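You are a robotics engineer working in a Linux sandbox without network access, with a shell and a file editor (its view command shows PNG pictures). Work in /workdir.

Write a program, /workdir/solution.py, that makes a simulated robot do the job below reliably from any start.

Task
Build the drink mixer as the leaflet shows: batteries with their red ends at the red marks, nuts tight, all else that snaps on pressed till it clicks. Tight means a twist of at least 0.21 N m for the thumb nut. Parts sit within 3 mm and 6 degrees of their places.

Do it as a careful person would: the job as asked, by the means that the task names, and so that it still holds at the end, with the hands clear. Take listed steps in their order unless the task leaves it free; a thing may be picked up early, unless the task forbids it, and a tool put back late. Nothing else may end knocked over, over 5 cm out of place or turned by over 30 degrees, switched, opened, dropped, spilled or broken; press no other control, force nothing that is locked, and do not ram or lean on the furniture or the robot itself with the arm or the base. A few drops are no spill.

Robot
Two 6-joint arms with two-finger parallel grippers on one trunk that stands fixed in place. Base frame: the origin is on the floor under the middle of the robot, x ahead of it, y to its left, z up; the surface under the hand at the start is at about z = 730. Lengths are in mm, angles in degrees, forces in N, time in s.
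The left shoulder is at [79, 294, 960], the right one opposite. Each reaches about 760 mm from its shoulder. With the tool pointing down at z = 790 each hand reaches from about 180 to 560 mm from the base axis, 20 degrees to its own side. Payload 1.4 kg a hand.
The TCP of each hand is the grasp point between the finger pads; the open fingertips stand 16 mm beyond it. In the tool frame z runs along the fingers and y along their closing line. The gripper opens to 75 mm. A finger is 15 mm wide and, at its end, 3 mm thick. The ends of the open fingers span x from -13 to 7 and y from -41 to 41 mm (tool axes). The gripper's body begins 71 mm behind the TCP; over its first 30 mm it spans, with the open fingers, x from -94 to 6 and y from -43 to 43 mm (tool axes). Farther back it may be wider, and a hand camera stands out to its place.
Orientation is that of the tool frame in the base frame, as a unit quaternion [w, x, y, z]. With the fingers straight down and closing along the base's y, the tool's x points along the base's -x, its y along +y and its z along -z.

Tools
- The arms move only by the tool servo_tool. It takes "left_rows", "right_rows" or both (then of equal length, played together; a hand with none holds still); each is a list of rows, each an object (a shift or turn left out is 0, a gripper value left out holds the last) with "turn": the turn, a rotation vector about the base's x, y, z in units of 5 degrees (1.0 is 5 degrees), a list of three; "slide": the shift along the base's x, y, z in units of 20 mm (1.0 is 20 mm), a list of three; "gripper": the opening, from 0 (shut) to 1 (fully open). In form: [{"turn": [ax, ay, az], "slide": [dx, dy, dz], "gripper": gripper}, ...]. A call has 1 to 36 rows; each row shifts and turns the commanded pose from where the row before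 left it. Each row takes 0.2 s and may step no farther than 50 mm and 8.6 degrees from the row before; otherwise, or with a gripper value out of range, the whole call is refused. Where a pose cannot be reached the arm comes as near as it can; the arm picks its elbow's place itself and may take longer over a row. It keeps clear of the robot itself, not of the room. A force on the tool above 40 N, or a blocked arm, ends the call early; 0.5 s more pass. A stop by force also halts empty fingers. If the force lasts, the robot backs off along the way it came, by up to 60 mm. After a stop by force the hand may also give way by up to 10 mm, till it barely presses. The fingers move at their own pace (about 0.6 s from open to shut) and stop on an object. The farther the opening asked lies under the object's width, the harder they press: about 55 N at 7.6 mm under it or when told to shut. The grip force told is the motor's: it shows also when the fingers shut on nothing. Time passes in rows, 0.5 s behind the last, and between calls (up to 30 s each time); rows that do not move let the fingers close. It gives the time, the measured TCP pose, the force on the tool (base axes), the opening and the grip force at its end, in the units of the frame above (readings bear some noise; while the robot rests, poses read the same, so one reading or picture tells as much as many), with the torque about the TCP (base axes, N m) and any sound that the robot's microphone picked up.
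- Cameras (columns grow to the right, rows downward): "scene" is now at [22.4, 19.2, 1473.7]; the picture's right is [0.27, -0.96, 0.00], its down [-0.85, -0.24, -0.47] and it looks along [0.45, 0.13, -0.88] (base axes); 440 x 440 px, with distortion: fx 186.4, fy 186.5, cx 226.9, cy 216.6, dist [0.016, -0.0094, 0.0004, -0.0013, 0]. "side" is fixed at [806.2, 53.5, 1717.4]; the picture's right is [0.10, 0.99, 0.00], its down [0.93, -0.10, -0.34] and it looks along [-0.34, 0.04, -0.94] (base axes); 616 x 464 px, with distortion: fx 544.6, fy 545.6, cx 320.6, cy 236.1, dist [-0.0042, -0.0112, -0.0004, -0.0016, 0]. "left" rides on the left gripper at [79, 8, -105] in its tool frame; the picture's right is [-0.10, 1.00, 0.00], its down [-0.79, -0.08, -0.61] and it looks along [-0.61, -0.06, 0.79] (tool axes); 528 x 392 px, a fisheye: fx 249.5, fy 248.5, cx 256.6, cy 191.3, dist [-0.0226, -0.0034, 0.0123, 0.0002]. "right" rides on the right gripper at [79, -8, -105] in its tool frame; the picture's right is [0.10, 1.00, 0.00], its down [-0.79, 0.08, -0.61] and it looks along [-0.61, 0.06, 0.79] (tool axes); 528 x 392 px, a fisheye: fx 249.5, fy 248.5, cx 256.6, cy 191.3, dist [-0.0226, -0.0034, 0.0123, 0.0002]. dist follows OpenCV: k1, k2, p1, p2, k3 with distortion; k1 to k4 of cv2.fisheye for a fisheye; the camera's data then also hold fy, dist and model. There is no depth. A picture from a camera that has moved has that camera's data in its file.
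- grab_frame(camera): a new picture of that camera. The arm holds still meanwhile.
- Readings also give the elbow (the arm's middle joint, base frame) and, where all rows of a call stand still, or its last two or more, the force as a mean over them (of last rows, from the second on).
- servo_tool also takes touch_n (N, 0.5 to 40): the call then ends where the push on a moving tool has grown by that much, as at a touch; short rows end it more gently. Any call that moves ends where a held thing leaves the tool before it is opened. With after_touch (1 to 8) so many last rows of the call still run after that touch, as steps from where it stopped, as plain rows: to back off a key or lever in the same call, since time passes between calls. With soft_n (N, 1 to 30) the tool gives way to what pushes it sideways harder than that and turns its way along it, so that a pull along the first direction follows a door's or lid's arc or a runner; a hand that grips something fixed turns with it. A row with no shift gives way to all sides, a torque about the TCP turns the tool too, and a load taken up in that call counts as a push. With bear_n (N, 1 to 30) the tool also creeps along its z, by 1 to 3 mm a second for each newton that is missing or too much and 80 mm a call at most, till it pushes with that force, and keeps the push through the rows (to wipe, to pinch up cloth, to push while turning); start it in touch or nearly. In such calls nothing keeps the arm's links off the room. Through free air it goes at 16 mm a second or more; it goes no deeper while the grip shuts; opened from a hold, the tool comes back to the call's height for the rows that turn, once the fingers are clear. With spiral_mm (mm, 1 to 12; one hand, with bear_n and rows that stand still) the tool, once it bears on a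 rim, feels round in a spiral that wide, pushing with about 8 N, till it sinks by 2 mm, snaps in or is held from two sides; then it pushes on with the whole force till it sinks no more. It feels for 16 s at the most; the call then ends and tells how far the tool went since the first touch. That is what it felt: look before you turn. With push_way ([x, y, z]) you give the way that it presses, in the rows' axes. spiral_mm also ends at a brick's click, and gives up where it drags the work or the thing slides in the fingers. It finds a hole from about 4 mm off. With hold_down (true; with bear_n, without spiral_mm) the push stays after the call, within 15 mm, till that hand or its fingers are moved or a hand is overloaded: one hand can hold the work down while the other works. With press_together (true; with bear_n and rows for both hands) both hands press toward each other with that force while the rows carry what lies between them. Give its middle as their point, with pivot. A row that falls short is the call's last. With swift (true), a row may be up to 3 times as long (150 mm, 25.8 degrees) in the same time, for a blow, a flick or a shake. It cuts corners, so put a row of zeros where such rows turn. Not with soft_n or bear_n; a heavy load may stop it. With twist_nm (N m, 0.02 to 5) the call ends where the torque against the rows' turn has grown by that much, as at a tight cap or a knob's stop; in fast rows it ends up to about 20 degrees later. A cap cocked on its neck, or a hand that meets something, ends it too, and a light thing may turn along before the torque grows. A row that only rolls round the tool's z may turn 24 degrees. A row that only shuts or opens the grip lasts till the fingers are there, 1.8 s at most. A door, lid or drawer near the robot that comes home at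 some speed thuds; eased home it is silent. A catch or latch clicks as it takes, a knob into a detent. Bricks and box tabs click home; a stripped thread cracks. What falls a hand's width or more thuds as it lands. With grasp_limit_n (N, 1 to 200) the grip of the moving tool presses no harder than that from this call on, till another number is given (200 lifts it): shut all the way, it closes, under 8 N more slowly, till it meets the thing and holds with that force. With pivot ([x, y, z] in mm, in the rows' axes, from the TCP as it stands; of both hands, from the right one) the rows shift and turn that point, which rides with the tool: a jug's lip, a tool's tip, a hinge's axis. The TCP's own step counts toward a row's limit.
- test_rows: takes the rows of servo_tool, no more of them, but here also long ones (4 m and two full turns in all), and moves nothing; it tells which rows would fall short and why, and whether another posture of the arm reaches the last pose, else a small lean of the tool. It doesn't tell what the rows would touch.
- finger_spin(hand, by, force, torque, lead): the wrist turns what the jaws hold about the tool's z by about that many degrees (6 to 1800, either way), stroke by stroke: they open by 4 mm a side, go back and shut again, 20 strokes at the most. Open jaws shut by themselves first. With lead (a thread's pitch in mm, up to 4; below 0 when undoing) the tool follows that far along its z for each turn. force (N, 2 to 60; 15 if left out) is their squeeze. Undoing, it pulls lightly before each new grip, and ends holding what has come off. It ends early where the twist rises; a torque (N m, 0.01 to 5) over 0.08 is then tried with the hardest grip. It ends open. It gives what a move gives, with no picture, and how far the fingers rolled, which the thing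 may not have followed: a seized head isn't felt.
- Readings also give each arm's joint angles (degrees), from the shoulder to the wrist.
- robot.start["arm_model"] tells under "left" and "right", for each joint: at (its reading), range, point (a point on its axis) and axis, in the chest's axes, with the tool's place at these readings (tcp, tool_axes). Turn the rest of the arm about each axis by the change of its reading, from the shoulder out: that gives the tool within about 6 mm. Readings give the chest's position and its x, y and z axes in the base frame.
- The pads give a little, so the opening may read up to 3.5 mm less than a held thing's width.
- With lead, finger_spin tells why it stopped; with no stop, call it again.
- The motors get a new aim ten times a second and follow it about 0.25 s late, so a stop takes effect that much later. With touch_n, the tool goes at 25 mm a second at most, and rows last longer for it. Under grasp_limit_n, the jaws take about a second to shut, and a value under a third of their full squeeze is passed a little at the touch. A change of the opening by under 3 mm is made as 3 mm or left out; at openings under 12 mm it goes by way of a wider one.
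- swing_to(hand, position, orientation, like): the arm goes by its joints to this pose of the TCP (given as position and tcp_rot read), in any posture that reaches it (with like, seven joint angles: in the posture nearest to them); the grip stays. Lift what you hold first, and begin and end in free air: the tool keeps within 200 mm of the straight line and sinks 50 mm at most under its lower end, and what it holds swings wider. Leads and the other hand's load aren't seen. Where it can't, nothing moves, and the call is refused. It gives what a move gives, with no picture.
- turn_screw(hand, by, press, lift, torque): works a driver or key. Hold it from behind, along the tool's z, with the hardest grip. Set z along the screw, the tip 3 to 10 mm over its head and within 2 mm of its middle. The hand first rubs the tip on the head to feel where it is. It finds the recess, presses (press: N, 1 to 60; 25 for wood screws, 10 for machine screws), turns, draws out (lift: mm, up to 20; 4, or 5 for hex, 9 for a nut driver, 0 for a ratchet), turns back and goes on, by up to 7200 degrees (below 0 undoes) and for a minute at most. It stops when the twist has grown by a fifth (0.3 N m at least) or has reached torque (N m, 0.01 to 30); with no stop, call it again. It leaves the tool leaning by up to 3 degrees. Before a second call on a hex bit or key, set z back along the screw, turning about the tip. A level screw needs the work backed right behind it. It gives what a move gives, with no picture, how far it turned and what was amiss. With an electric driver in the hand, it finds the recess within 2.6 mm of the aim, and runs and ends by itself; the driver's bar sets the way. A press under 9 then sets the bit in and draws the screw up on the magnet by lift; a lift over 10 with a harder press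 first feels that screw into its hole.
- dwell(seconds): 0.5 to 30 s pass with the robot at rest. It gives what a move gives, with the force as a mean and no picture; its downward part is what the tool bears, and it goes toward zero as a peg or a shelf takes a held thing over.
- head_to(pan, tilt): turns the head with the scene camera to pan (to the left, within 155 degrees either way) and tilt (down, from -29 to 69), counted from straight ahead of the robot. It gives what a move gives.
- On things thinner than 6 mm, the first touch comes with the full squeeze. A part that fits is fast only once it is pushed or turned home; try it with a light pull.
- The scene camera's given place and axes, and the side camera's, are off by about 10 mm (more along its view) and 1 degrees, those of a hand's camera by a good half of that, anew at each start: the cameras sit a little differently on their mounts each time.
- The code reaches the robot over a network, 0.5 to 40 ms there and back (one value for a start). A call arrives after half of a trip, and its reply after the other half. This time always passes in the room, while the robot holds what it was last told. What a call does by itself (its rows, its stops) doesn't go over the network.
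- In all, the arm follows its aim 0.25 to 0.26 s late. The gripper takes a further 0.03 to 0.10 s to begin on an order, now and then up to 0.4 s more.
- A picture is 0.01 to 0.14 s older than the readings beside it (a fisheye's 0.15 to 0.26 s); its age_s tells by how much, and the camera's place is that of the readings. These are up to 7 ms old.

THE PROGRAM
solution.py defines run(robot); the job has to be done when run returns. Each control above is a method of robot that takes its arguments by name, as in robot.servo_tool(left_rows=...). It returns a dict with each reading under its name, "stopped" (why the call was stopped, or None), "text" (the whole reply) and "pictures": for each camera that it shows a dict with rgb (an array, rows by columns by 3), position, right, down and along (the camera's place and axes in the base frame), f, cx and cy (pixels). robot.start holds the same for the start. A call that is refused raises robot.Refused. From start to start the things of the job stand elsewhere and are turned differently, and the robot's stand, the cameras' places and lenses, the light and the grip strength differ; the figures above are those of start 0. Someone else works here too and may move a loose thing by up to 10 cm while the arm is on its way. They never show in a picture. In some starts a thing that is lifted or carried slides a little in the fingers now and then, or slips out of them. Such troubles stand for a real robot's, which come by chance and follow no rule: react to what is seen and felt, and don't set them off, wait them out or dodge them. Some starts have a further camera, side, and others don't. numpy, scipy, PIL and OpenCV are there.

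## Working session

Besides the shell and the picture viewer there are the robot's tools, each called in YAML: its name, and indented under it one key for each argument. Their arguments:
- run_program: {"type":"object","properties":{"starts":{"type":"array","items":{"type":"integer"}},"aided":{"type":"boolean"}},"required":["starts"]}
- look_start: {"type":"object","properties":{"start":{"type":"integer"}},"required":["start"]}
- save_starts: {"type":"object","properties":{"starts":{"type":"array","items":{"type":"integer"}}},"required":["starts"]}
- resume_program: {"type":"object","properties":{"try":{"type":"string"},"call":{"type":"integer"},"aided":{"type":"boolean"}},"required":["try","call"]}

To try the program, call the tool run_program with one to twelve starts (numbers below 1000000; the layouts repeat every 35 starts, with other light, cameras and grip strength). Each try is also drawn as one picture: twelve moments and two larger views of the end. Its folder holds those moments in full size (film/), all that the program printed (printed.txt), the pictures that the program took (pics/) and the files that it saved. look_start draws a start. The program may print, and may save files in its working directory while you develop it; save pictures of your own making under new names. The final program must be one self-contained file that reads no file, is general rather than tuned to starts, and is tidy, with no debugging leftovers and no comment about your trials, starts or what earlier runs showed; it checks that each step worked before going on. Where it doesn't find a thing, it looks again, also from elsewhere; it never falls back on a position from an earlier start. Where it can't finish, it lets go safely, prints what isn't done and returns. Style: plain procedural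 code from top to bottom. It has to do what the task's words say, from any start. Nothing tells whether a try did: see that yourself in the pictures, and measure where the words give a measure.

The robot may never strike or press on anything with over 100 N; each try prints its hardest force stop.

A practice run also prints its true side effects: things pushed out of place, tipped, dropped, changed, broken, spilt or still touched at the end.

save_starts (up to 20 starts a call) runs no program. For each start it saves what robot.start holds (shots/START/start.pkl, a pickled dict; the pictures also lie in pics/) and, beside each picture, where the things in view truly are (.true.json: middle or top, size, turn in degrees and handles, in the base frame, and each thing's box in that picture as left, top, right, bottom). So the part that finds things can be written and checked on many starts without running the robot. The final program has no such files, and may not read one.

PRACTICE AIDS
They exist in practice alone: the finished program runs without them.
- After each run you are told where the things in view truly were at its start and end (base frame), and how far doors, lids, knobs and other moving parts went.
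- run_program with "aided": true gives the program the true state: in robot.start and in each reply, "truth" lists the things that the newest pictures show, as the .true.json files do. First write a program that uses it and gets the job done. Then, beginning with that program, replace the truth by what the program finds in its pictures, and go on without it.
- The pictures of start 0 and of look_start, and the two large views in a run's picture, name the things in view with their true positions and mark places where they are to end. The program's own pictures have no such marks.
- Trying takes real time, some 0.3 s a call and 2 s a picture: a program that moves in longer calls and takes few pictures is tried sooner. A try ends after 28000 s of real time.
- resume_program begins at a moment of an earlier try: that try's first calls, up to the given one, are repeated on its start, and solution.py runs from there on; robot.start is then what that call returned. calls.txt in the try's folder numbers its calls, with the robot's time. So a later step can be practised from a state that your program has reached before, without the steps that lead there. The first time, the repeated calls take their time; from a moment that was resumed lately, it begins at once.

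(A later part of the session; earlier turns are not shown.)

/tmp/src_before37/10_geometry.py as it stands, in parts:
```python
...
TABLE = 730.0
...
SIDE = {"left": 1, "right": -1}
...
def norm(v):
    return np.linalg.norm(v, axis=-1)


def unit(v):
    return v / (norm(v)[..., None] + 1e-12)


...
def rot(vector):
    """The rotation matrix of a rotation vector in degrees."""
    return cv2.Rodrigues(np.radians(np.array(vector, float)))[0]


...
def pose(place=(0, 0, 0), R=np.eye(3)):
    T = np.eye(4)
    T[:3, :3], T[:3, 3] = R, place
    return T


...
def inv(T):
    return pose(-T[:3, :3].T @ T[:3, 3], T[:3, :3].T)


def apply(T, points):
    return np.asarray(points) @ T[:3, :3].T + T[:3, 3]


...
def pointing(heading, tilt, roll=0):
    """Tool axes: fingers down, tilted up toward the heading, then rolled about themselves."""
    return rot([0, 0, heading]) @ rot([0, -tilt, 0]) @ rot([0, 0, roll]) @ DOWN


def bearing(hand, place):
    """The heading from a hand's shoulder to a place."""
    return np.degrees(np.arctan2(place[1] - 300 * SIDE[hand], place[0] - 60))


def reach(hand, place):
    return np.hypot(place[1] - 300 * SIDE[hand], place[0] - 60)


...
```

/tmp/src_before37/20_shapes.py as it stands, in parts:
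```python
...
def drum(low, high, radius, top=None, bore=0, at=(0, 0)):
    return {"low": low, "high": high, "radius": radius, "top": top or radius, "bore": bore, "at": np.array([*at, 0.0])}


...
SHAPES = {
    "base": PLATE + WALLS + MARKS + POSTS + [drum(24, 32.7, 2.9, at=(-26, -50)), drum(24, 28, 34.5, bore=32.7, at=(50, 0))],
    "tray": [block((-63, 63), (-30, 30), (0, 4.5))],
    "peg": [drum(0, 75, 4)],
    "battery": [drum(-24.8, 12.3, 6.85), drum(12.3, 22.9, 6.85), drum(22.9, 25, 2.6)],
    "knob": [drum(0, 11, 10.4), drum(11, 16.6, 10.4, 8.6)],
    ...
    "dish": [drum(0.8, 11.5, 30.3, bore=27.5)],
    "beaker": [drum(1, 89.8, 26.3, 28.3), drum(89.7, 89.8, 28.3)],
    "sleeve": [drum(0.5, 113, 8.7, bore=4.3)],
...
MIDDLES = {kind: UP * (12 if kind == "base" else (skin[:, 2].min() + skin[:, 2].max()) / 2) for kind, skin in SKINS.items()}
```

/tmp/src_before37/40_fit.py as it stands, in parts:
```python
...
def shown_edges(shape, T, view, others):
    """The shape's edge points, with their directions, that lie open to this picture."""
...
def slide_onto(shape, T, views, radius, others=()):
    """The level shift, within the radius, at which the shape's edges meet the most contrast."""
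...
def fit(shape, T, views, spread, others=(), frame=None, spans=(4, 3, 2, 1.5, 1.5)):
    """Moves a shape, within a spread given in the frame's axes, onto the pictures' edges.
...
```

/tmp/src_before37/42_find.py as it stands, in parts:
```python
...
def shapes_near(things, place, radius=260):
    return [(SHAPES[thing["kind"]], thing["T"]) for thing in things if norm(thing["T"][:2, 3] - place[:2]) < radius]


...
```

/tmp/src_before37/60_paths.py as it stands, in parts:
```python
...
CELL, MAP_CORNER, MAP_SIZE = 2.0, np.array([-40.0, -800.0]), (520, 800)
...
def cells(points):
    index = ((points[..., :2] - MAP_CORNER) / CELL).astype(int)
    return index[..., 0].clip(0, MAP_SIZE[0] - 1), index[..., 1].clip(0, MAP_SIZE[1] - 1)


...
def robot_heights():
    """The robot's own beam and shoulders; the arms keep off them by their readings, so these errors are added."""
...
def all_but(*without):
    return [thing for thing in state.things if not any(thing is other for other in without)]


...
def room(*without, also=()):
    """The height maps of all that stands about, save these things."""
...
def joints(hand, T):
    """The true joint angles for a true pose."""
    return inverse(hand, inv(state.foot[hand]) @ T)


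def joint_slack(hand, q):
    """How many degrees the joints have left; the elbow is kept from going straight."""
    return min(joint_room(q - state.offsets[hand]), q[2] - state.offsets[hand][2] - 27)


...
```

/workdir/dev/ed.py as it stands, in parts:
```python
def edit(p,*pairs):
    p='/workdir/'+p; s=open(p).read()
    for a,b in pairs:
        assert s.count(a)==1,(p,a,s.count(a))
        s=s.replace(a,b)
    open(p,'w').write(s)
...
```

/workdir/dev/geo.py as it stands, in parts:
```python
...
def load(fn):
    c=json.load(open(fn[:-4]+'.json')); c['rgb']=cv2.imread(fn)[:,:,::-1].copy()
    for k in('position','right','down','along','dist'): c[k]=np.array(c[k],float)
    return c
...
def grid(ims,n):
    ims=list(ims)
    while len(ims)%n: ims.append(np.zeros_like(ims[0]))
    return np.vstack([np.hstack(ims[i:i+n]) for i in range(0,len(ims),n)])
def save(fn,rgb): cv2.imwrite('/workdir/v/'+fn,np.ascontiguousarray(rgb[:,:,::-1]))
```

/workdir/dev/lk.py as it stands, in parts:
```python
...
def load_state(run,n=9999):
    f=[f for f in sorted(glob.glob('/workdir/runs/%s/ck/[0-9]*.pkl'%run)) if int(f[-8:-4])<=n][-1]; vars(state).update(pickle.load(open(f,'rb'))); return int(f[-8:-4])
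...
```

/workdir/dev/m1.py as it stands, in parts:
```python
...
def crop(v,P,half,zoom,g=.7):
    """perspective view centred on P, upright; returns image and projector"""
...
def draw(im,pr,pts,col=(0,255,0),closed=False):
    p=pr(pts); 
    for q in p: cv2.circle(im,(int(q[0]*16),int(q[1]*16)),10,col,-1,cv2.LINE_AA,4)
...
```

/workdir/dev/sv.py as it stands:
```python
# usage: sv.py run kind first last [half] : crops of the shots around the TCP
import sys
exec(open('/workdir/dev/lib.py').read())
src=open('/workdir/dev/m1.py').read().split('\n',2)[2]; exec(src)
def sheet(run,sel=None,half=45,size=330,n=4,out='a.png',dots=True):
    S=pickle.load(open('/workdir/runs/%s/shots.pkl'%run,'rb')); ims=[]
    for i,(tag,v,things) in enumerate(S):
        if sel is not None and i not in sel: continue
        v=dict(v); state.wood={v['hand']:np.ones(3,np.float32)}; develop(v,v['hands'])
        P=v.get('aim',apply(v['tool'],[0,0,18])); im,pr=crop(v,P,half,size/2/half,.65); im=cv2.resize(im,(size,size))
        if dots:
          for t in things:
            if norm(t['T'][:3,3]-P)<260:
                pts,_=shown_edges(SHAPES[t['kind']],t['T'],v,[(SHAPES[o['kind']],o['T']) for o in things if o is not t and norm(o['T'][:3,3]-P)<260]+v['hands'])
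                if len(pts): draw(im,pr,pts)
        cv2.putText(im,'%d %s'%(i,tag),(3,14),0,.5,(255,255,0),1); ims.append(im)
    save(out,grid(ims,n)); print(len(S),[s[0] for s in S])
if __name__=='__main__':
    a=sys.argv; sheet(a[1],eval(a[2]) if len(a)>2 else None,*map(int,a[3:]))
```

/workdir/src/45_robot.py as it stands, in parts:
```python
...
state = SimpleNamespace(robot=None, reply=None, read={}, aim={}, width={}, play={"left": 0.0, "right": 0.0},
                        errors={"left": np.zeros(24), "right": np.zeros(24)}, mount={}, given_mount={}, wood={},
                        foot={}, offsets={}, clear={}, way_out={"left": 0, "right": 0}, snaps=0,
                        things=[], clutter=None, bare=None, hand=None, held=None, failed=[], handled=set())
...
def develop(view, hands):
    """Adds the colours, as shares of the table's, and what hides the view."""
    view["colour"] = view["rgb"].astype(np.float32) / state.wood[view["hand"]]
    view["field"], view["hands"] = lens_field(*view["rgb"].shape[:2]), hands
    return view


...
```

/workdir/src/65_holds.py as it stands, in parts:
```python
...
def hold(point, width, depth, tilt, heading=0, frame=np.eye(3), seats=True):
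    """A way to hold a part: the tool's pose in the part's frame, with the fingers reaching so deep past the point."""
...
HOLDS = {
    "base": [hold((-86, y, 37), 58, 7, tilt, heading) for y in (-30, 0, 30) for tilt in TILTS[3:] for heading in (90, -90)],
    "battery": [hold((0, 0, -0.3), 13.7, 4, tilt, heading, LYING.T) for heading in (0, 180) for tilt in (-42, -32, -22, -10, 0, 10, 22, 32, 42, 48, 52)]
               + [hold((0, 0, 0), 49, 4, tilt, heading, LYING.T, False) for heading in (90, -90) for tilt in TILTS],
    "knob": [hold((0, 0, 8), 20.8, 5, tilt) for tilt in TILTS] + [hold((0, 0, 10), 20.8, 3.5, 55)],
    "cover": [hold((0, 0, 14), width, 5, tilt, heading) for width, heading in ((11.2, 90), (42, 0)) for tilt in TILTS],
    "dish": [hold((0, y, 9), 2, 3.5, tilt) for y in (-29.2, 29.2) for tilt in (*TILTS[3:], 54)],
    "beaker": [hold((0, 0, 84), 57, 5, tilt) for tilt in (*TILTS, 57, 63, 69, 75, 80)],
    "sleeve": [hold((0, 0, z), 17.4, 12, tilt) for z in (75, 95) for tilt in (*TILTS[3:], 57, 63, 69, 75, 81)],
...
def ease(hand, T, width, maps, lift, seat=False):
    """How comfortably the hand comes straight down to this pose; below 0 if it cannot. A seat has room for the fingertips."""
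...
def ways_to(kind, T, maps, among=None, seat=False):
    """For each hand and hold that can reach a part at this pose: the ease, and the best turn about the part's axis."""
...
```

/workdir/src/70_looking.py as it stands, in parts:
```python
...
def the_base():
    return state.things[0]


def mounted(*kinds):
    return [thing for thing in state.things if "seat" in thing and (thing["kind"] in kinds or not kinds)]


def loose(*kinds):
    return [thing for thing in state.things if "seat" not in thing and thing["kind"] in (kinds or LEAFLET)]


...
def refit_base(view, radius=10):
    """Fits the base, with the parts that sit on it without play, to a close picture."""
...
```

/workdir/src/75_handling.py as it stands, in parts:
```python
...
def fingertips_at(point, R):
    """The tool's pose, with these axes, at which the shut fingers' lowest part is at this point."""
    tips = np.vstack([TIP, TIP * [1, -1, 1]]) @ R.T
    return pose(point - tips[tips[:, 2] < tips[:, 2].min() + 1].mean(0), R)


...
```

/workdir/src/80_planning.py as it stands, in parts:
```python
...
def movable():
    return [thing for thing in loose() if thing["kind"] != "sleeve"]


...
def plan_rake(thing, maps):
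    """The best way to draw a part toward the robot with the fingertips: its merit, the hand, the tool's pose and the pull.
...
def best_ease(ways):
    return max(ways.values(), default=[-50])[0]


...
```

```bash
cd /workdir; for s in 175 178 179 188 191 196 194; do echo "== $s"; awk '/JOB dish/{p=1} /JOB sleeve/{p=0} p' runs/038_start$s/trace.txt | grep "JOB\|centred\|SITS\|down\|pushed" | cut -c1-120; done
```

```text
== 175
821 JOB dish [620.4 423.7] [50.  0.] ('left', 17) tilt 48 45 300 merit 42
878   down 1.3 [-0.6 -0.8  1.4] [-0.4 -0.1 -0.5] F[-0.3 -0.1  2.1]
882   SITS dish [-0.4 -1.6  0.8] [-0.2 -0.2  0. ] m 0.39 0.37 c 0.08
882 JOB beaker [626.3 324.1] [50.  0.] ('left', 7) tilt 28 0 165 merit 45
936   down -4.5 [ 0.7 -0.2 -4.5] [-0.4  0.1  0.2] F[-1.7  1.7 -0.2]
946   centred [ 0.3  1.7 -2.9] [ 0.3 -0.1  0. ] F[-2.6  0.7  0.1]
949   SITS beaker [ 1.4  1.7 -0.6] [-0.5 -0.6 -0. ] m 0.60 0.60 c 0.97
949 JOB beaker [490.5  51.1] [50.  0.] ('left', 4) tilt 0 0 0 merit 54
1037   down 2.8 [-2.   1.2  2.8] [-0.3  0.1 -0. ] F[1.6 0.1 3.1]
1044   centred [0.5 0.6 5.3] [0.2 0.  0.1] F[-2.   0.4 -1.7]
1047   SITS beaker [1.8 0.6 2.8] [-0.6 -0.6 -0. ] m 0.50 0.49 c 0.71
== 178
627 JOB dish [648.  218.2] [50.  0.] ('left', 7) tilt 48 30 225 merit 42
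683   down 0.8 [-1.2 -1.   0.8] [-0.3  0.5 -0.1] F[-3.7  2.7  2.8]
687   SITS dish [-0.7 -1.1  1. ] [-0.2  0.3  0. ] m 0.45 0.38 c 0.16
687 JOB beaker [264.7 174.2] [50.  0.] ('right', 6) tilt 20 30 0 merit 56
734   down -0.8 [ 0.8 -0.3 -0.8] [-0.2 -0.2  0.1] F[2.  0.7 5.7]
742   centred [ 0.8 -0.2  0.8] [-0.  -0.   0.1] F[-0.1  1.1 -0.1]
745   SITS beaker [ 0.4  0.2 -0.7] [ 0.   0.1 -0. ] m 0.71 0.71 c 0.86
== 179
818 JOB dish [691.5 325.8] [50.  0.] ('left', 8) tilt 52 345 60 merit 40
882   down 1.6 [2.  0.9 1.5] [ 0.3 -0.5  0.1] F[ 0.2 -1.   0.4]
887   SITS dish [1.3 0.6 1.1] [ 0.2 -0.4 -0. ] m 0.45 0.36 c 0.10
887 JOB beaker [663.4 231.2] [50.  0.] ('left', 15) tilt 75 330 90 merit 36
930   down 1.4 [0.9 1.4 1.5] [ 0.5 -0.4  0.3] F[-0.8  1.   1.6]
936   centred [ 0.3 -0.1  3.1] [-0.   0.1 -0. ] F[ 0.6  0.1 -0.7]
939   SITS beaker [-1.1 -3.2  1.6] [-0.1  0.7  0. ] m 0.59 0.58 c 0.11
939 JOB beaker [454.8 -99. ] [50.  0.] ('right', 4) tilt 0 15 180 merit 58
998   down 2.6 [2.6 0.9 2.6] [ 0.2  0.1 -0.1] F[-0.1 -0.2  2.2]
1006   centred [ 0.3 -0.6  5.2] [-0.1 -0.2  0. ] F[-2.3 -1.8  0.3]
1009   SITS beaker [ 0.  -3.1  0.9] [-1.   0.1  0. ] m 0.51 0.47 c 0.60
1009 JOB beaker [ 459.4 -100.2] [50.  0.] ('right', 5) tilt 10 165 15 merit 57
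1052   down 0.9 [0.  0.5 0.9] [0.  0.  0.1] F[2.  1.1 5.4]
1063   centred [ 0.8 -0.3  2.9] [ 0.1 -0.1  0.1] F[-1.3  0.  -1. ]
1066   SITS beaker [2.  0.4 1.7] [ 1.1 -0.3  0. ] m 0.52 0.51 c 0.66
== 188
761 JOB dish [602.7 316.9] [50.  0.] ('left', 17) tilt 48 75 135 merit 42
819   down 1.2 [ 0.7 -0.   1.2] [-0.  -0.1  0. ] F[-1.7  2.9  2. ]
824   SITS dish [0.2 0.5 0.8] [ 0.6  0.1 -0. ] m 0.38 0.36 c 0.18
824 JOB beaker [338.6 281.2] [50.  0.] ('left', 6) tilt 20 60 0 merit 50
866   down -0.4 [-0.   0.4 -0.4] [ 0.2 -0.2 -0.2] F[-0.8 -1.   1.3]
873   centred [-0.5  0.   2.1] [-0.1  0.   0. ] F[-2.1  1.3 -0.8]
876   SITS beaker [-1.6  0.1 -0.2] [-0.1 -0.2  0. ] m 0.60 0.61 c 0.89
== 191
705 JOB dish [705.1 157.1] [50.  0.] ('left', 6) tilt 42 330 30 merit 34
752   down 1.5 [0.9 1.5 1.6] [ 0.2 -0.3  0.1] F[0.  0.5 0.7]
757   SITS dish [0.9 1.6 1.1] [ 0.1 -0.7  0. ] m 0.38 0.35 c -0.11
757 JOB beaker [300.7 138.4] [50.  0.] ('right', 6) tilt 20 60 15 merit 56
825   down 0.4 [2.  1.8 0.4] [ 0.   0.1 -0. ] F[2.9 1.4 4.1]
832   centred [-0.5  0.5  3.1] [ 0.   0.  -0.1] F[0.9 1.6 0. ]
835   SITS beaker [-0.1 -1.1  0.1] [ 0.1 -0.3  0. ] m 0.68 0.67 c 0.69
== 196
387 JOB dish [543.3 299.3] [50.  0.] ('left', 17) tilt 48 15 135 merit 42
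438   down 0.2 [0.9 1.2 0.5] [ 0.5 -0.2 -0.2] F[-0.7  0.4  1.7]
442   SITS dish [0.1 1.  0.9] [ 0.5 -0.1 -0. ] m 0.36 0.34 c 0.25
442 JOB beaker [570.9 203. ] [50.  0.] ('left', 7) tilt 28 15 15 merit 45
486   down -0.2 [ 1.9 -0.  -0.2] [ 0.2 -0.4  0. ] F[-1.1  1.3  1.7]
493   centred [0.3 0.2 2.4] [ 0.2 -0.  -0. ] F[-1.7  1.  -0.4]
496   SITS beaker [ 0.2 -1.4  0.1] [-0.1 -0.5  0. ] m 0.66 0.66 c 0.77
== 194
499 JOB dish [698.2 389.6] [50.  0.] ('left', 17) tilt 48 15 315 merit 42
548   down 1.1 [ 0.5 -1.7  1.2] [-0.4 -0.3  0. ] F[-0.5 -0.4  2.1]
552   SITS dish [-0.1 -1.4  1.2] [-0.4 -0.4 -0. ] m 0.46 0.41 c 0.04
552 JOB beaker [620.7 300.2] [50.  0.] ('left', 7) tilt 28 15 345 merit 45
594   down 0.5 [-0.1 -1.1  0.5] [-0.2 -0.1  0.2] F[ 0.9 -0.1  3.6]
601   centred [-0.   0.5  2.4] [ 0.1 -0.   0.2] F[-1.5  0.1 -0.7]
604   SITS beaker [ 0.7 -0.3  0.2] [0.1 0.1 0. ] m 0.77 0.77 c 0.85
```

```bash
cd /workdir && cat dev/lk.py | head -30; cat > dev/bk.py <<'E'
exec(open('/workdir/dev/lib.py').read())
np.set_printoptions(precision=1)
def trace(*a): pass
def looks(run):
    ck=sorted(glob.glob('/workdir/runs/%s/ck/0*.pkl'%run))[0]; vars(state).update(pickle.load(open(ck,'rb')))
    for f in sorted(glob.glob('/workdir/runs/%s/looks/*.pkl'%run)):
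        n,v,things=pickle.load(open(f,'rb')); state.things=things; yield n,develop(v,v['hands'])
if __name__=='__main__':
  for run in sys.argv[1:]:
    print(run)
    for n,v in looks(run):
        if not mounted('beaker') or mounted('ring'): continue
        b=mounted('beaker')[0]; B=the_base()['T']; eye=apply(inv(B),v['T'][:3,3])-[50,0,0]
        if norm(eye[:2])>220: continue
        state.held=None
        try: refit_base(v,0)
        except Trouble: continue
        B=the_base()['T']; T=B@b['seat']; o=shapes_near(all_but(b),T[:3,3])
        F,m=fit(SHAPES['beaker'],T,[v],[2,2,.7,.3,.3,2],o,pose(apply(T,MIDDLES['beaker'])))
        if m>.3: print(' ',n,v['hand'][0],'eye',eye.round(),'off',apply(inv(B)@F,[0,0,45])-[50,0,74],'m %.2f'%m)
E
python3 dev/bk.py 038_start188 038_start196 038_start194
```

```text
# usage: lk.py RUN first last [half size ncol] : crops of the looks between these call numbers
exec(open('/workdir/dev/sv.py').read().split("def sheet")[0])
def load_state(run,n=9999):
    f=[f for f in sorted(glob.glob('/workdir/runs/%s/ck/[0-9]*.pkl'%run)) if int(f[-8:-4])<=n][-1]; vars(state).update(pickle.load(open(f,'rb'))); return int(f[-8:-4])
def looks(run,a,b):
    for f in sorted(glob.glob('/workdir/runs/%s/looks/*.pkl'%run)):
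        if a<=int(f[-8:-4])<=b:
            n,v,things=pickle.load(open(f,'rb')); yield n,develop(v,v['hands']),things
def tile(n,v,things,half=45,size=330,dots=True):
    P=apply(v['tool'],[0,0,18]); im,pr=crop(v,P,half,size/2/half,.65); im=cv2.resize(im,(size,size))
    for t in things:
        if dots and norm(t['T'][:3,3]-P)<260:
            pts,_=shown_edges(SHAPES[t['kind']],t['T'],v,[(SHAPES[o['kind']],o['T']) for o in things if o is not t and norm(o['T'][:3,3]-P)<260]+v['hands'][:2])
            if len(pts): draw(im,pr,pts)
    cv2.putText(im,str(n),(3,14),0,.5,(255,255,0),1); return im
trace=print
if __name__=='__main__':
    a=sys.argv; run=a[1]; load_state(run); x=list(map(int,a[4:]))+[45,330,4][len(a)-4:]
    save('a.png',grid([tile(*l,x[0],x[1]) for l in looks(run,int(a[2]),int(a[3]))][:16],x[2]))
038_start188
  876 l eye [-118.   10.  225.] off [-1.8  0.2 -0.1] m 0.61
  913 r eye [  59. -120.  342.] off [-4.   1.  -0.3] m 0.66
  918 r eye [  62. -117.  326.] off [-4.1  1.2 -0.5] m 0.68
  946 r eye [  61. -119.  198.] off [-4.1  1.8 -0.8] m 0.68
  1013 r eye [ 59. -55. 187.] off [-2.  -0.2  0.6] m 0.42
  1071 r eye [140.  10. 277.] off [-3.6  0.4  0.3] m 0.53
  1115 r eye [140.   9. 255.] off [ 0.2 -0.  -0. ] m 0.64
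  1121 r eye [ -12. -217.  132.] off [-2.8 -0.3 -0. ] m 0.61
  1129 r eye [ -14. -219.  104.] off [-1.7 -0.1 -0. ] m 0.69
  1143 r eye [ -14. -218.  128.] off [-2.6 -0.2 -0. ] m 0.52
  1146 r eye [160.   8. 276.] off [ 0.6 -0.3 -0. ] m 0.55
  1152 r eye [160.   8. 261.] off [-1.8  0.1  0.1] m 0.54
038_start196
  496 l eye [-100.  -21.  202.] off [-0.7 -1.3  0.2] m 0.65
  523 r eye [  99. -120.  353.] off [-2.8 -0.5 -0.5] m 0.68
  527 r eye [  95. -120.  330.] off [-3.  -0.3 -0.8] m 0.65
  569 r eye [  97. -122.  201.] off [-3.7  0.6 -1.2] m 0.65
  647 r eye [ 69. -61. 174.] off [-0.9 -1.2  0.8] m 0.43
  745 r eye [155.  10. 280.] off [-3.  -1.5  0.2] m 0.50
  774 r eye [152.   9. 258.] off [-0.3 -1.  -0.1] m 0.48
  802 r eye [119. -98. 283.] off [-2.2 -0.7 -0.2] m 0.55
  808 r eye [120. -98. 266.] off [-2.3 -0.8 -0.1] m 0.52
038_start194
  604 l eye [-112.   40.  211.] off [ 0.9 -0.4  0.1] m 0.77
  631 r eye [-171.   59.  295.] off [ 0.5 -0.7 -0.5] m 0.73
  640 r eye [-169.   62.  280.] off [ 1.5  0.  -0.2] m 0.69
  681 r eye [-173.   57.  149.] off [ 0.  -0.1  0. ] m 0.59
```

```bash
cd /workdir && cat > /tmp/b2.py <<'E'
exec(open('/workdir/dev/lk.py').read().split("if __name__")[0])
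ims=[]
for run,n in (('038_start188',876),('038_start188',946),('038_start194',604)):
    load_state(run); n,v,th=next(looks(run,n,n)); b=[t for t in th if t['kind']=='beaker'][0]
    P=apply(b['T'],[0,0,55]); im,pr=crop(v,P,62,3.6,.65); 
    pts,_=shown_edges(SHAPES['beaker'],b['T'],v,v['hands'][:2]); draw(im,pr,pts); ims.append(cv2.resize(im,(446,446)))
save('a.png',grid(ims,3))
E
python3 /tmp/b2.py; sed -n 1,75p src/20_shapes.py | grep -n "def drum" -A6; grep -n "def edges" -A32 src/20_shapes.py
```

```text
4:def drum(low, high, radius, top=None, bore=0, at=(0, 0)):
5-    return {"low": low, "high": high, "radius": radius, "top": top or radius, "bore": bore, "at": np.array([*at, 0.0])}
6-
7-
8-def hull(corners):
9-    corners = np.array(corners, float)
10-    return {"corners": corners, "planes": np.unique(ConvexHull(corners).equations.round(5), axis=0)}
28:def edges(shape, eye):
29-    """Points and directions along the rims, flanks and edges that a shape may show to this eye."""
30-    found = []
31-    for piece in shape:
32-        if "planes" in piece:
33-            found += [line(piece["corners"][k], piece["corners"][k + bit], 4) for k in range(8) for bit in (1, 2, 4) if not k & bit]
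34-            continue
35-        for radius, z in ((piece["radius"], piece["low"]), (piece["top"], piece["high"]), (piece["bore"], piece["high"])):
36-            if radius > 3:
37-                rim = circle(radius, z, int(12 + radius * 1.3))
38-                found.append(np.c_[rim + piece["at"], unit(np.cross(UP, rim))])
39-        toward, slope = eye - piece["at"], (piece["top"] - piece["radius"]) / (piece["high"] - piece["low"])
40-        opening = (piece["radius"] + slope * (toward[2] - piece["low"])) / (norm(toward[:2]) + 1e-6)
41-        if abs(opening) < 0.9 and piece["high"] - piece["low"] > 3:
42-            for angle in math.atan2(toward[1], toward[0]) + np.array([-1, 1]) * math.acos(opening):
43-                out = np.array([math.cos(angle), math.sin(angle), 0])
44-                found.append(line(piece["at"] + out * piece["radius"] + UP * piece["low"],
45-                                  piece["at"] + out * piece["top"] + UP * piece["high"], 2.5))
46-    return np.vstack(found)
47-
48-
49-def hides(shape, points, eye, grown):
50-    """Which of these points the shape, grown by so much, hides from the eye."""
51-    hidden, way = np.zeros(len(points), bool), eye - points + 1e-7
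52-    for piece in shape:
53-        if "planes" in piece:
54-            normals = piece["planes"][:, :3]
55-            rate = way @ normals.T
56-            crossing = (grown - piece["planes"][:, 3] - points @ normals.T) / rate
57-            hidden |= np.where(rate < 0, crossing, 0).max(1).clip(0) < np.where(rate > 0, crossing, 1).min(1).clip(None, 1)
58-            continue
59-        p = points - piece["at"]
60-        first, last = np.sort((np.array([[piece["low"] - grown], [piece["high"] + grown]]) - p[:, 2]) / way[:, 2], 0).clip(0, 1)
```

View /workdir/v/a.png

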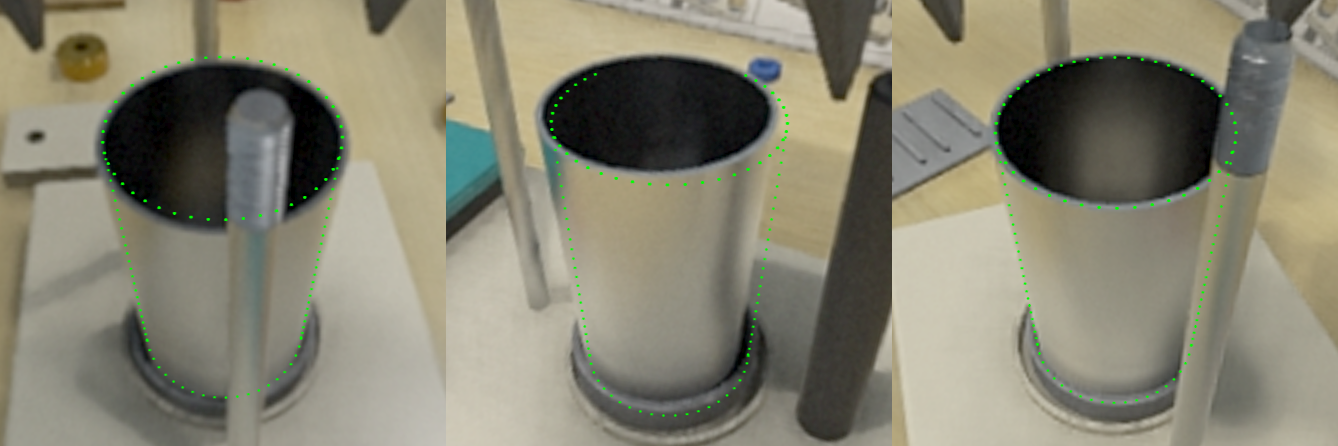

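```bash
cd /workdir && cat > /tmp/b3.py <<'E'
exec(open('/workdir/dev/bk.py').read().split("if __name__")[0])
TR={'038_start188':(-3.3,.5),'038_start196':(-2,-2),'038_start194':(-1.1,.1),'038_start178':(-1.9,.6),'038_start191':(-2,-2.2),'038_start179':(2.1,.3),'038_start175':(1.9,2.6),'037_start149':(3.3,-1.5)}
C=[]
for run in TR:
    first=True
    for n,v in looks(run):
        if not mounted('beaker') or mounted('bridge'): continue
        b=mounted('beaker')[0]; B=the_base()['T']; eye=apply(inv(B),v['T'][:3,3])-[50,0,0]
        if norm(eye[:2])>220: continue
        state.held=None
        try: refit_base(v,0)
        except Trouble: continue
        B=the_base()['T']; T=B@b['seat']; C.append((run,first,v,B,T,shapes_near(all_but(b),T[:3,3]),eye)); first=False
def test(name,S):
    R=[]
    for run,first,v,B,T,o,eye in C:
        F,m=max([fit(S,s,[v],[2,2,.7,.3,.3,2],o,pose(apply(T,MIDDLES['beaker']))) for s in (T,slide_onto(S,T,[v],6,o))],key=lambda r:r[1])
        d=apply(inv(B)@F,[0,0,45])-[50,0,74]; e=d[:2]-TR[run]; u=-unit(eye[:2])
        if m>.35: R.append((first,e@u,e@[-u[1],u[0]],d[2],m))
    R=np.array(R); f=R[:,0]>0
    print(name,len(R),'all',R[:,1:].mean(0).round(2).tolist(),R[:,1:3].std(0),'first',R[f,1],R[f,4].mean().round(2))
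test('old',SHAPES['beaker'])
for rb,rt,ri in ((26.3,28.9,27.3),(25.8,28.9,27.3),(26.3,28.5,27),(25.5,28.8,27.6),(26.3,29.2,27.6)):
    test(str((rb,rt,ri)),[drum(1,90,rb,rt,bore=ri)])
    test(str((rb,rt,ri))+'x2',[drum(1,90,rb,rt),drum(89.9,90,ri)])
E
python3 /tmp/b3.py
```

```text
old 56 all [1.17, 0.42, -0.17, 0.66] [1.9 1.3] first [ 1.5  1.3  2.   2.2  1.6 -1.3 -0.5 -2.7] 0.62
(26.3, 28.9, 27.3) 57 all [0.36, 0.43, 0.07, 0.48] [1.7 1.4] first [-0.2  0.3  0.8  1.6  0.5 -0.4  0.3  0.1] 0.47
(26.3, 28.9, 27.3)x2 56 all [0.19, 0.46, 0.28, 0.49] [1.7 1.3] first [-0.6  0.2  0.6  0.2  0.2 -0.6  0.1] 0.48
(25.8, 28.9, 27.3) 58 all [0.11, 0.55, 0.15, 0.5] [1.8 1.9] first [-0.6  0.4  1.1  0.3  0.5 -0.5  0.1 -0.5] 0.49
(25.8, 28.9, 27.3)x2 57 all [0.01, 0.61, 0.32, 0.51] [1.8 1.9] first [-0.8  0.4  0.6 -0.1  0.5 -0.7 -0.5] 0.51
(26.3, 28.5, 27) 57 all [0.32, 0.68, 0.1, 0.47] [1.8 1.9] first [ 0.1  0.2  2.1  1.8  0.  -0.7 -1.2] 0.43
(26.3, 28.5, 27)x2 56 all [-0.01, 0.7, 0.36, 0.47] [1.9 1.9] first [-1.3 -0.1  0.2 -0.1 -0.4 -1.2] 0.45
(25.5, 28.8, 27.6) 57 all [0.41, 0.32, 0.15, 0.53] [1.7 1.2] first [-0.8  0.4  1.5  0.4  0.4 -0.8 -0.1 -1.4] 0.51
(25.5, 28.8, 27.6)x2 56 all [0.34, 0.36, 0.29, 0.55] [1.7 1.2] first [-0.8  0.4  0.9  0.1  0.3 -0.6 -1.3] 0.55
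(26.3, 29.2, 27.6) 57 all [0.57, 0.32, -0.02, 0.5] [1.6 1.2] first [ 0.2  0.7  1.1  1.   0.8 -0.   0.6  1. ] 0.5
(26.3, 29.2, 27.6)x2 57 all [0.47, 0.36, 0.17, 0.52] [1.7 1.2] first [-0.   0.6  1.   0.7  0.4 -0.1  0.7  1. ] 0.51
```

```bash
cd /workdir && sed -i '/^test(/,$d' /tmp/b3.py && cat >> /tmp/b3.py <<'E'
C=[c for k,c in enumerate(C) if c[1] or k%3==0]
for rb in (25.4,26,26.6):
  for rt in (28.6,29,29.4):
    for ri in (27.4,27.8,28.1): test(str((rb,rt,ri)),[drum(1,90,rb,rt),drum(89.9,90,ri)])
E
python3 /tmp/b3.py | sort -k1,1 | awk '{print}' | cut -c1-130 | sort -t']' -k4 | tail -12
```

```text
(26, 29, 28.1) 25 all [0.53, 0.37, 0.01, 0.56] [2.2 1.5] first [ 0.6  1.   1.9  1.6  1.  -1.   0.  -0.2] 0.54
(26.6, 29.4, 28.1) 24 all [1.15, 0.13, -0.19, 0.54] [1.3 0.9] first [1.2 1.  1.6 1.8 1.  0.5 1.  1.9] 0.54
(25.4, 28.6, 27.8) 24 all [0.14, 0.39, 0.25, 0.58] [2.2 1.6] first [-0.4  0.7  1.3  0.6  0.6 -1.4 -2.4] 0.55
(25.4, 29, 27.4) 24 all [-0.19, 0.39, 0.47, 0.55] [2.1 1.6] first [-0.9  0.5  0.7 -0.3  0.3 -0.7 -1. ] 0.55
(26, 29.4, 27.8) 24 all [0.82, 0.09, 0.13, 0.55] [1.2 0.9] first [0.3 0.8 1.2 1.  0.6 0.5 0.7 1.4] 0.56
(26, 29.4, 28.1) 24 all [1.11, 0.09, -0.1, 0.56] [1.2 0.9] first [0.8 1.1 1.6 1.6 1.  0.6 0.6 1.4] 0.56
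(25.4, 28.6, 28.1) 25 all [0.41, 0.3, 0.12, 0.6] [2.2 1.6] first [ 0.4  1.2  1.7  1.5  1.2 -1.5 -0.7 -2.3] 0.57
(26, 28.6, 28.1) 24 all [0.69, 0.29, 0.03, 0.61] [2.2 1.5] first [ 0.8  1.2  1.9  1.7  1.4 -1.3 -0.4 -1.5] 0.57
(26.6, 28.6, 28.1) 25 all [0.12, 0.33, -0.03, 0.59] [3.1 1.5] first [ 1.2  1.3  1.8  2.   1.3 -1.5 -0.2 -2.6] 0.57
(25.4, 29, 27.8) 24 all [0.17, 0.38, 0.25, 0.57] [2.2 1.6] first [-0.4  0.5  1.1  0.4  0.5 -0.4 -1. ] 0.58
(25.4, 29.4, 28.1) 24 all [0.6, 0.36, -0.03, 0.58] [2.2 1.6] first [ 0.5  0.9  1.5  1.1  0.9 -0.1  0.2] 0.59
(25.4, 29.4, 27.8) 24 all [0.29, 0.36, 0.21, 0.58] [2.1 1.6] first [0.1 0.6 1.1 0.5 0.6 0.3 0.2] 0.6
```

```bash
cd /workdir && python3 - <<'E'
exec(open('dev/ed.py').read())
edit('src/20_shapes.py',('[drum(1, 89.8, 26.3, 28.3), drum(89.7, 89.8, 28.3)]','[drum(1, 90, 25.3, 29.3), drum(89.9, 90, 27.7)]'))
edit('src/65_holds.py',('hold((0, 0, 84), 57, 5, tilt)','hold((0, 0, 84), 58, 5, tilt)'))
E
cat dev/why.py; cat dev/t.sh; for s in 181 187 194; do echo == $s; grep "JOB\|MOVE\|RAKE\|TROUBLE\|BASE" runs/038_start$s/trace.txt | cut -c1-125; done
```

```text
# why.py start:kind ... : picks and rakes for the worst part of a kind, with the table as at the start and with it bare
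exec(open('/workdir/dev/dry4.py').read().split("if __name__=='__main__':\n    for s in map")[0])
for a in sys.argv[1:]:
    s,k=a.split(':'); s=int(s); load_survey(s); state.things,state.clutter,state.bare=pickle.load(open('/tmp/stock%d.pkl'%s,'rb'))
    t=min(loose(k),key=lambda t:best_ease(ways_to(k,t['T'],room(*state.things)))); m=apply(t['T'],MIDDLES[k])
    o=[a,m.round(),'r',[int(reach(h,m)) for h in SIDE]]
    for name,maps in(('bare',room(*state.things)),('base',room(*movable())),('all',room(t))):
        w=ways_to(k,t['T'],maps); r=plan_rake(t,maps)
        o+=['|',name,'pick %d'%best_ease(w),*([(lambda x:(x[0][0],x[1],HOLDS[k][x[1]]['tilt']))(max(w,key=w.get))] if w else []),'rake',r and (int(r[0]),r[3].round()[:2].tolist())]
    print(*o,flush=True)
#!/bin/bash
# t.sh RUN first last
awk -v a=$2 -v b=$3 '$1>=a && $1<=b' /workdir/runs/$1/trace.txt | grep -v found | cut -c1-${4:-140}
== 181
54 BASE [ 538.1 -124.1] -94 strain 101 cost 98 (array([ 458.1, -124.1]), -93)
54 MOVE ring [ 411.4 -121.2] to [ 300. -105.] ('right', 4) tilt 0 ease 38
91 MOVE battery [ 412.2 -215.1] to [335.  35.] ('right', 15) tilt 0 ease 38
124 MOVE ring [427.7 -26.1] to [265.  70.] ('left', 4) tilt 0 ease 38
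197 JOB battery [333.9  36.6] [-86. -42.] ('right', 15) tilt 0 0 0 merit 44
255 JOB battery [356.8 -85.7] [-86.  42.] ('right', 16) tilt 10 0 0 merit 37
287 TROUBLE the base is not where it was @ fit_next mount <genexpr> insert refit_base
358 JOB battery [333.9   0.7] [-86.  14.] ('left', 6) tilt 22 0 0 merit 44
402 MOVE battery [258.4  12.1] to [335.   0.] ('left', 26) tilt 0 ease 39
442 JOB battery [335.8  -3.7] [-86. -14.] ('left', 6) tilt 22 0 0 merit 44
492 TROUBLE the battery cannot be reached @ fit_next move_away
547 TROUBLE the battery cannot be reached @ fit_next move_away
599 TROUBLE the battery cannot be reached @ fit_next move_away
651 TROUBLE the battery cannot be reached @ fit_next move_away
703 TROUBLE the battery cannot be reached @ fit_next move_away
755 TROUBLE the battery cannot be reached @ fit_next move_away
807 TROUBLE the battery cannot be reached @ fit_next move_away
859 TROUBLE the battery cannot be reached @ fit_next move_away
911 TROUBLE the battery cannot be reached @ fit_next move_away
== 187
54 BASE [494.7  20.7] -92 strain 44 cost 49 (array([434.7, -19.3]), -103)
54 MOVE knob [354.2 -39.2] to [265.  70.] ('left', 4) tilt 0 ease 39
121 JOB battery [340.8  85.5] [-86.  42.] ('left', 15) tilt 0 0 0 merit 44
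170 JOB battery [237.1 188.9] [-86. -42.] ('left', 15) tilt 0 0 0 merit 41
233 MOVE battery [382.  235.9] to [300. 210.] ('left', 39) tilt 10 ease 35
267 JOB battery [299.1 209.4] [-86.  14.] ('left', 6) tilt 22 0 0 merit 44
310 TROUBLE the battery cannot be reached @ fit_next move_away
366 TROUBLE the battery cannot be reached @ fit_next move_away
418 TROUBLE the battery cannot be reached @ fit_next move_away
470 TROUBLE the battery cannot be reached @ fit_next move_away
522 TROUBLE the battery cannot be reached @ fit_next move_away
574 TROUBLE the battery cannot be reached @ fit_next move_away
626 TROUBLE the battery cannot be reached @ fit_next move_away
678 TROUBLE the battery cannot be reached @ fit_next move_away
730 MOVE beaker [542.1 203.6] to [265. 210.] ('left', 2) tilt 20 ease 39
765 MOVE battery [657.6 308.1] to [510. 140.] ('left', 45) tilt 52 ease 7
812 JOB battery [512.  137.3] [-86. -14.] ('left', 6) tilt 22 0 0 merit 44
863 JOB knob [263.   72.6] [-26. -50.] ('left', 3) tilt 10 0 315 merit 54
908 JOB cover [435.3 338.4] [-86.   0.] ('left', 6) tilt 20 180 0 merit 56
967 JOB dish [550.6 331.9] [50.  0.] ('left', 7) tilt 48 30 45 merit 42
1019 JOB beaker [257.8 214.3] [50.  0.] ('right', 6) tilt 20 90 180 merit 46
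1076 JOB beaker [431.  -81.3] [50.  0.] ('right', 4) tilt 0 195 180 merit 58
1438 TROUBLE the beaker does not go in @ fit_next mount
1508 JOB beaker [268.  101.2] [50.  0.] ('right', 5) tilt 10 135 195 merit 57
1555 JOB beaker [429.4 -81.6] [50.  0.] ('right', 4) tilt 0 195 180 merit 51
1944 TROUBLE the beaker does not go in @ fit_next mount
== 194
54 BASE [532.4 100.6] 79 strain 101 cost 67 (array([472.4, 100.6]), 67)
54 MOVE ring [382.   26.3] to [300.  70.] ('right', 4) tilt 0 ease 38
125 JOB battery [330.8 176.9] [-86.  14.] ('right', 6) tilt 22 0 0 merit 44
178 JOB battery [501.9 333.9] [-86. -14.] ('left', 6) tilt 22 0 0 merit 41
225 JOB battery [432.4 435.9] [-86.  42.] ('left', 17) tilt 22 0 0 merit 41
276 MOVE battery [535.2 305.6] to [335. 140.] ('left', 29) tilt 28 ease 33
321 JOB battery [334.  140.2] [-86. -42.] ('right', 6) tilt 22 0 0 merit 41
389 JOB knob [558.6 432.9] [-26. -50.] ('left', 4) tilt 0 285 180 merit 39
439 JOB cover [315.  390.3] [-86.   0.] ('left', 5) tilt 10 180 180 merit 57
499 JOB dish [698.2 389.6] [50.  0.] ('left', 17) tilt 48 15 315 merit 42
552 JOB beaker [620.7 300.2] [50.  0.] ('left', 7) tilt 28 15 345 merit 45
604 JOB sleeve [ 516.3 -203.6] [-4.  0.] ('right', 6) tilt 42 90 330 merit 40
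681 MOVE sleeve [ 466.4 -202.4] to [ 335. -175.] ('right', 1) tilt 0 ease 42
720 JOB sleeve [ 334.3 -173.3] [104.   0.] ('left', 18) tilt 28 345 270 merit 45
726 TROUBLE the sleeve is not where it was @ fit_next pick grasp refit
779 TROUBLE the sleeve cannot be reached @ fit_next move_away
831 TROUBLE the sleeve cannot be reached @ fit_next move_away
883 TROUBLE the sleeve cannot be reached @ fit_next move_away
935 TROUBLE the sleeve cannot be reached @ fit_next move_away
987 TROUBLE the sleeve cannot be reached @ fit_next move_away
1039 TROUBLE the sleeve cannot be reached @ fit_next move_away
1091 TROUBLE the sleeve cannot be reached @ fit_next move_away
1143 TROUBLE the sleeve cannot be reached @ fit_next move_away
1195 TROUBLE the sleeve cannot be reached @ fit_next move_away
```

```bash
cd /workdir && cat > dev/w2.py <<'E'
# w2.py RUN call kind : picks and rakes for each loose part of a kind at a checkpoint
exec(open('/workdir/dev/lk.py').read().split("if __name__")[0])
def why(run,n,k):
  load_state(run,n)
  for t in loose(k):
    m=apply(t['T'],MIDDLES[k]); o=[run,k,m.round(),'axis',t['T'][:3,2].round(1),'r',[int(reach(h,m)) for h in SIDE]]
    keep=state.clutter
    for name,f in(('empty',lambda:room(*state.things)),('bare',lambda:room(*state.things)),('base',lambda:room(*movable(),t)),('all',lambda:room(t))):
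        state.clutter=robot_heights().clip(TABLE) if name=='empty' else keep
        maps=f(); w=ways_to(k,t['T'],maps); r=plan_rake(t,maps)
        o+=['|',name,'pick %d'%best_ease(w),*([(lambda x:(x[0][0],x[1],HOLDS[k][x[1]]['tilt']))(max(w,key=w.get))] if w else []),'rake',r and (int(r[0]),r[3].round()[:2].tolist())]
    print(*o,flush=True)
def showmap(run,n,fn='a.png',box=(150,900,-550,550)):
    load_state(run,n); h=room()[0]; g=((h-TABLE)/150).clip(0,1)**.5
    im=np.dstack([g*255,g*255,g*255]); c=state.clutter>TABLE; im[c]*=[1,.6,.6]; im[(~state.bare)&(h<=TABLE)]=[0,0,90]
    im=im.astype(np.uint8)[::-1,::-1].copy()
    for t in state.things:
        i,j=cells(apply(t['T'],MIDDLES[t['kind']])); cv2.putText(im,t['kind'][:4],(int(MAP_SIZE[1]-j),int(MAP_SIZE[0]-i)),0,.35,(0,255,0),1)
    return im[MAP_SIZE[0]-int((box[1]+40)/2):MAP_SIZE[0]-int((box[0]+40)/2),int((800-box[3])/2):int((800-box[2])/2)]
if __name__=='__main__':
    why(sys.argv[1],int(sys.argv[2]),sys.argv[3])
E
python3 dev/w2.py 038_start181 492 battery & python3 dev/w2.py 038_start187 310 battery; wait; python3 dev/w2.py 038_start194 779 sleeve; python3 - <<'E'
exec(open('/workdir/dev/w2.py').read().rsplit("if __name__",1)[0])
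save('a.png',grid([showmap('038_start181',492),showmap('038_start187',310)],2))
E
```

```text
038_start181 battery [699. 168. 736.] axis [-0.4 -0.9  0. ] r [652, 792] | empty pick 31 ('l', 32, 48) rake (71, [-39.0, 8.0]) | bare pick -50 rake None | base pick -50 rake None | all pick -50 rake None
038_start187 battery [656. 308. 735.] axis [-0.5  0.9  0. ] r [596, 851] | empty pick 33 ('l', 42, 35) rake (71, [-40.0, -1.0]) | bare pick -50 rake None | base pick -50 rake None | all pick -50 rake None
038_start194 sleeve [ 330. -238.  738.] axis [-0.1 -1.   0. ] r [601, 276] | empty pick -50 rake None | bare pick -50 rake None | base pick -50 rake None | all pick -50 rake None
```

View /workdir/v/a.png

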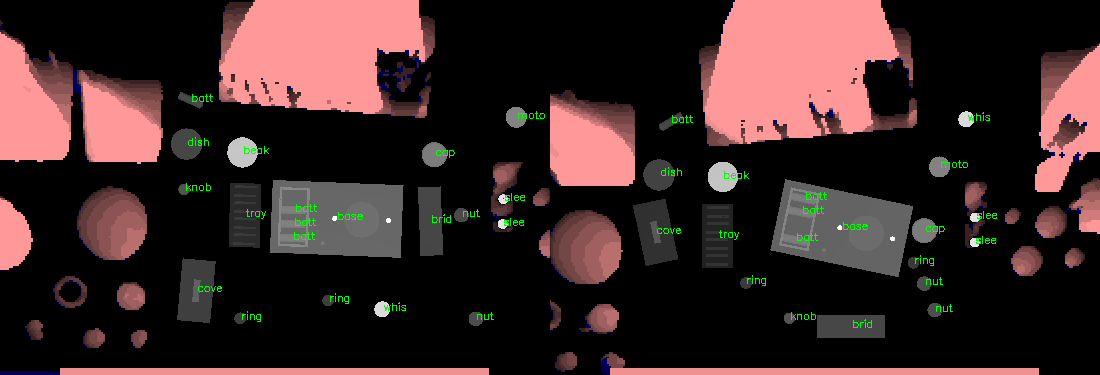

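```bash
cd /workdir && python3 - <<'E'
exec(open('/workdir/dev/w2.py').read().rsplit("if __name__",1)[0])
ims=[]
for run in('038_start181','038_start187'):
    V=pickle.load(open('runs/%s/ck/views0054.pkl'%run,'rb'))
    ims+=[V[k]['rgb'] for k in (2,3)]
save('a.png',grid(ims,2))
for run,n,box in(('038_start181',492,(560,760,190,330)),('038_start187',310,(520,760,340,480))):
    load_state(run,n); i,j=cells(np.array([[box[0],box[2]],[box[1],box[3]]]))
    print((state.clutter[i[0]:i[1]:10,j[0]:j[1]:5]-TABLE).astype(int)[::-1,::-1])
E
```

```text
[[  7   7   0   0   0   0   0   0   0   0   0   0   0   0]
 [ 45  32  22  22  22  22  22  22  22  14   0   0   0   0]
 [280 100  80  60  45  45  32  32  32  32   0   0   0   0]
 [280 280 280 280 100  80  60  60  45  45   0   0   0   0]
 [280 280 280 280 280 280 280 100  80  60   0   0   0   0]
 [280 280 280 280 280 280 280 280 280  80   0   0   0   0]
 [280 280 280 280 280 280 280 280 280 280   0   0   0   0]
 [280 280 280 280 280 280 280 280 280 160   0   0   0   0]
 [280 280 280 280 280 280 280 280 280   0   0   0   0   0]
 [  0   0   0   0   0   0   0   0   0   0   0   0   0   0]]
[[  0   0   0   0   0   0   0   0   0   0   0   0   0   0]
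 [  0   0   0   0   0   0   0   0   0   0   0   0   0   0]
 [  0   0   0   0   0   0   0   0   0   0   0   0   0   0]
 [ 32  22  14  14  14  14  14  14  14   0   0   0   0   0]
 [ 80  80  60  45  32  32  32  32  32  32   0   0   0   0]
 [280 280 280 280 100  60  45  45  45  45   0   0   0   0]
 [280 280 280 280 280 280 280  60  60  60   0   0   0   0]
 [280 280 280 280 280 280 280 280 280  80   0   0   0   0]
 [280 280 280 280 280 280 280 280 280 280   0   0   0   0]
 [280 280 280 280 280 280 280 280 280 280   0   0   0   0]
 [280 280 280 280 280 280 280 280 280 280   0   0   0   0]
 [  0   0   0   0   0   0   0   0   0   0   0   0   0   0]]
```

View /workdir/v/a.png

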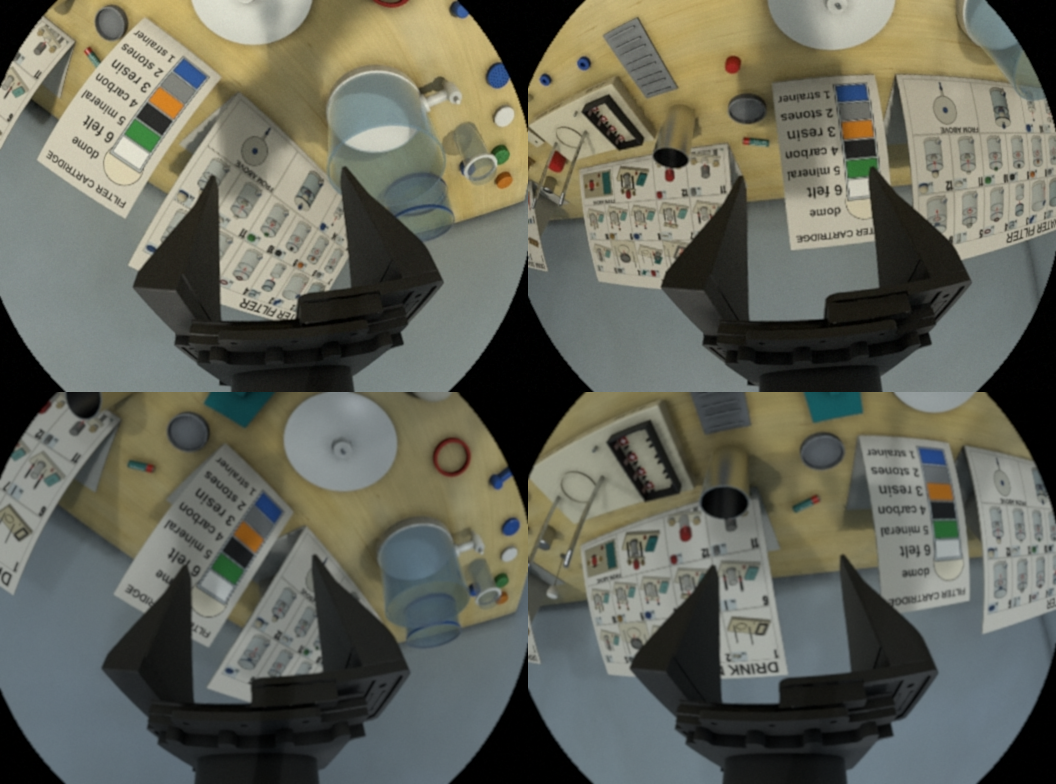

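```bash
cd /workdir && cat > /tmp/r1.py <<'E'
exec(open('/workdir/dev/w2.py').read().rsplit("if __name__",1)[0])
for run,n in(('038_start181',492),('038_start187',310)):
    load_state(run,n); t=loose('battery')[0]; m=apply(t['T'],MIDDLES['battery']); hand='left'; h=bearing(hand,m); toward=-rot([0,0,h])[:,0]
    for name,maps in(('base',room(*movable())),('all',room(t))):
      print(run,name,'heading',int(h))
      for roll in (90,-90,0):
        for tilt in (25,35,45,52,58,63,68):
            o=[]
            for turn in (-24,-12,0,12,24,36,48,60):
                T=fingertips_at(np.r_[(m-toward*15)[:2],TABLE+6.5],pointing(h+turn,tilt,roll)); q=joints(hand,T)
                e=ease(hand,T,0,maps,30); o.append('%3d'%e if e>=0 else '  j' if joint_slack(hand,q)<2 else '  t' if ease(hand,T,0,maps,30,True)>=0 else '  .')
            if any(x.strip().isdigit() or 't' in x for x in o): print(roll,tilt,*o)
E
python3 /tmp/r1.py
```

```text
038_start181 base heading -11
0 45   j   .  16  31   j   j   j   j
0 52   .   .   .  34  34  18   j   j
038_start181 all heading -11
0 45   j   .  16  31   j   j   j   j
0 52   .   .   .   .  26   .   j   j
038_start187 base heading 0
0 35   .  38  38  38  30   .   j   j
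0 45   .  31  36  36  13   .   .   j
0 52   .  26  34  34  29   .   .   j
038_start187 all heading 0
0 35   .  38  38  38   .   .   j   j
0 45   .  31  36  36   .   .   .   j
0 52   .  11  11  17   .   .   .   j
```

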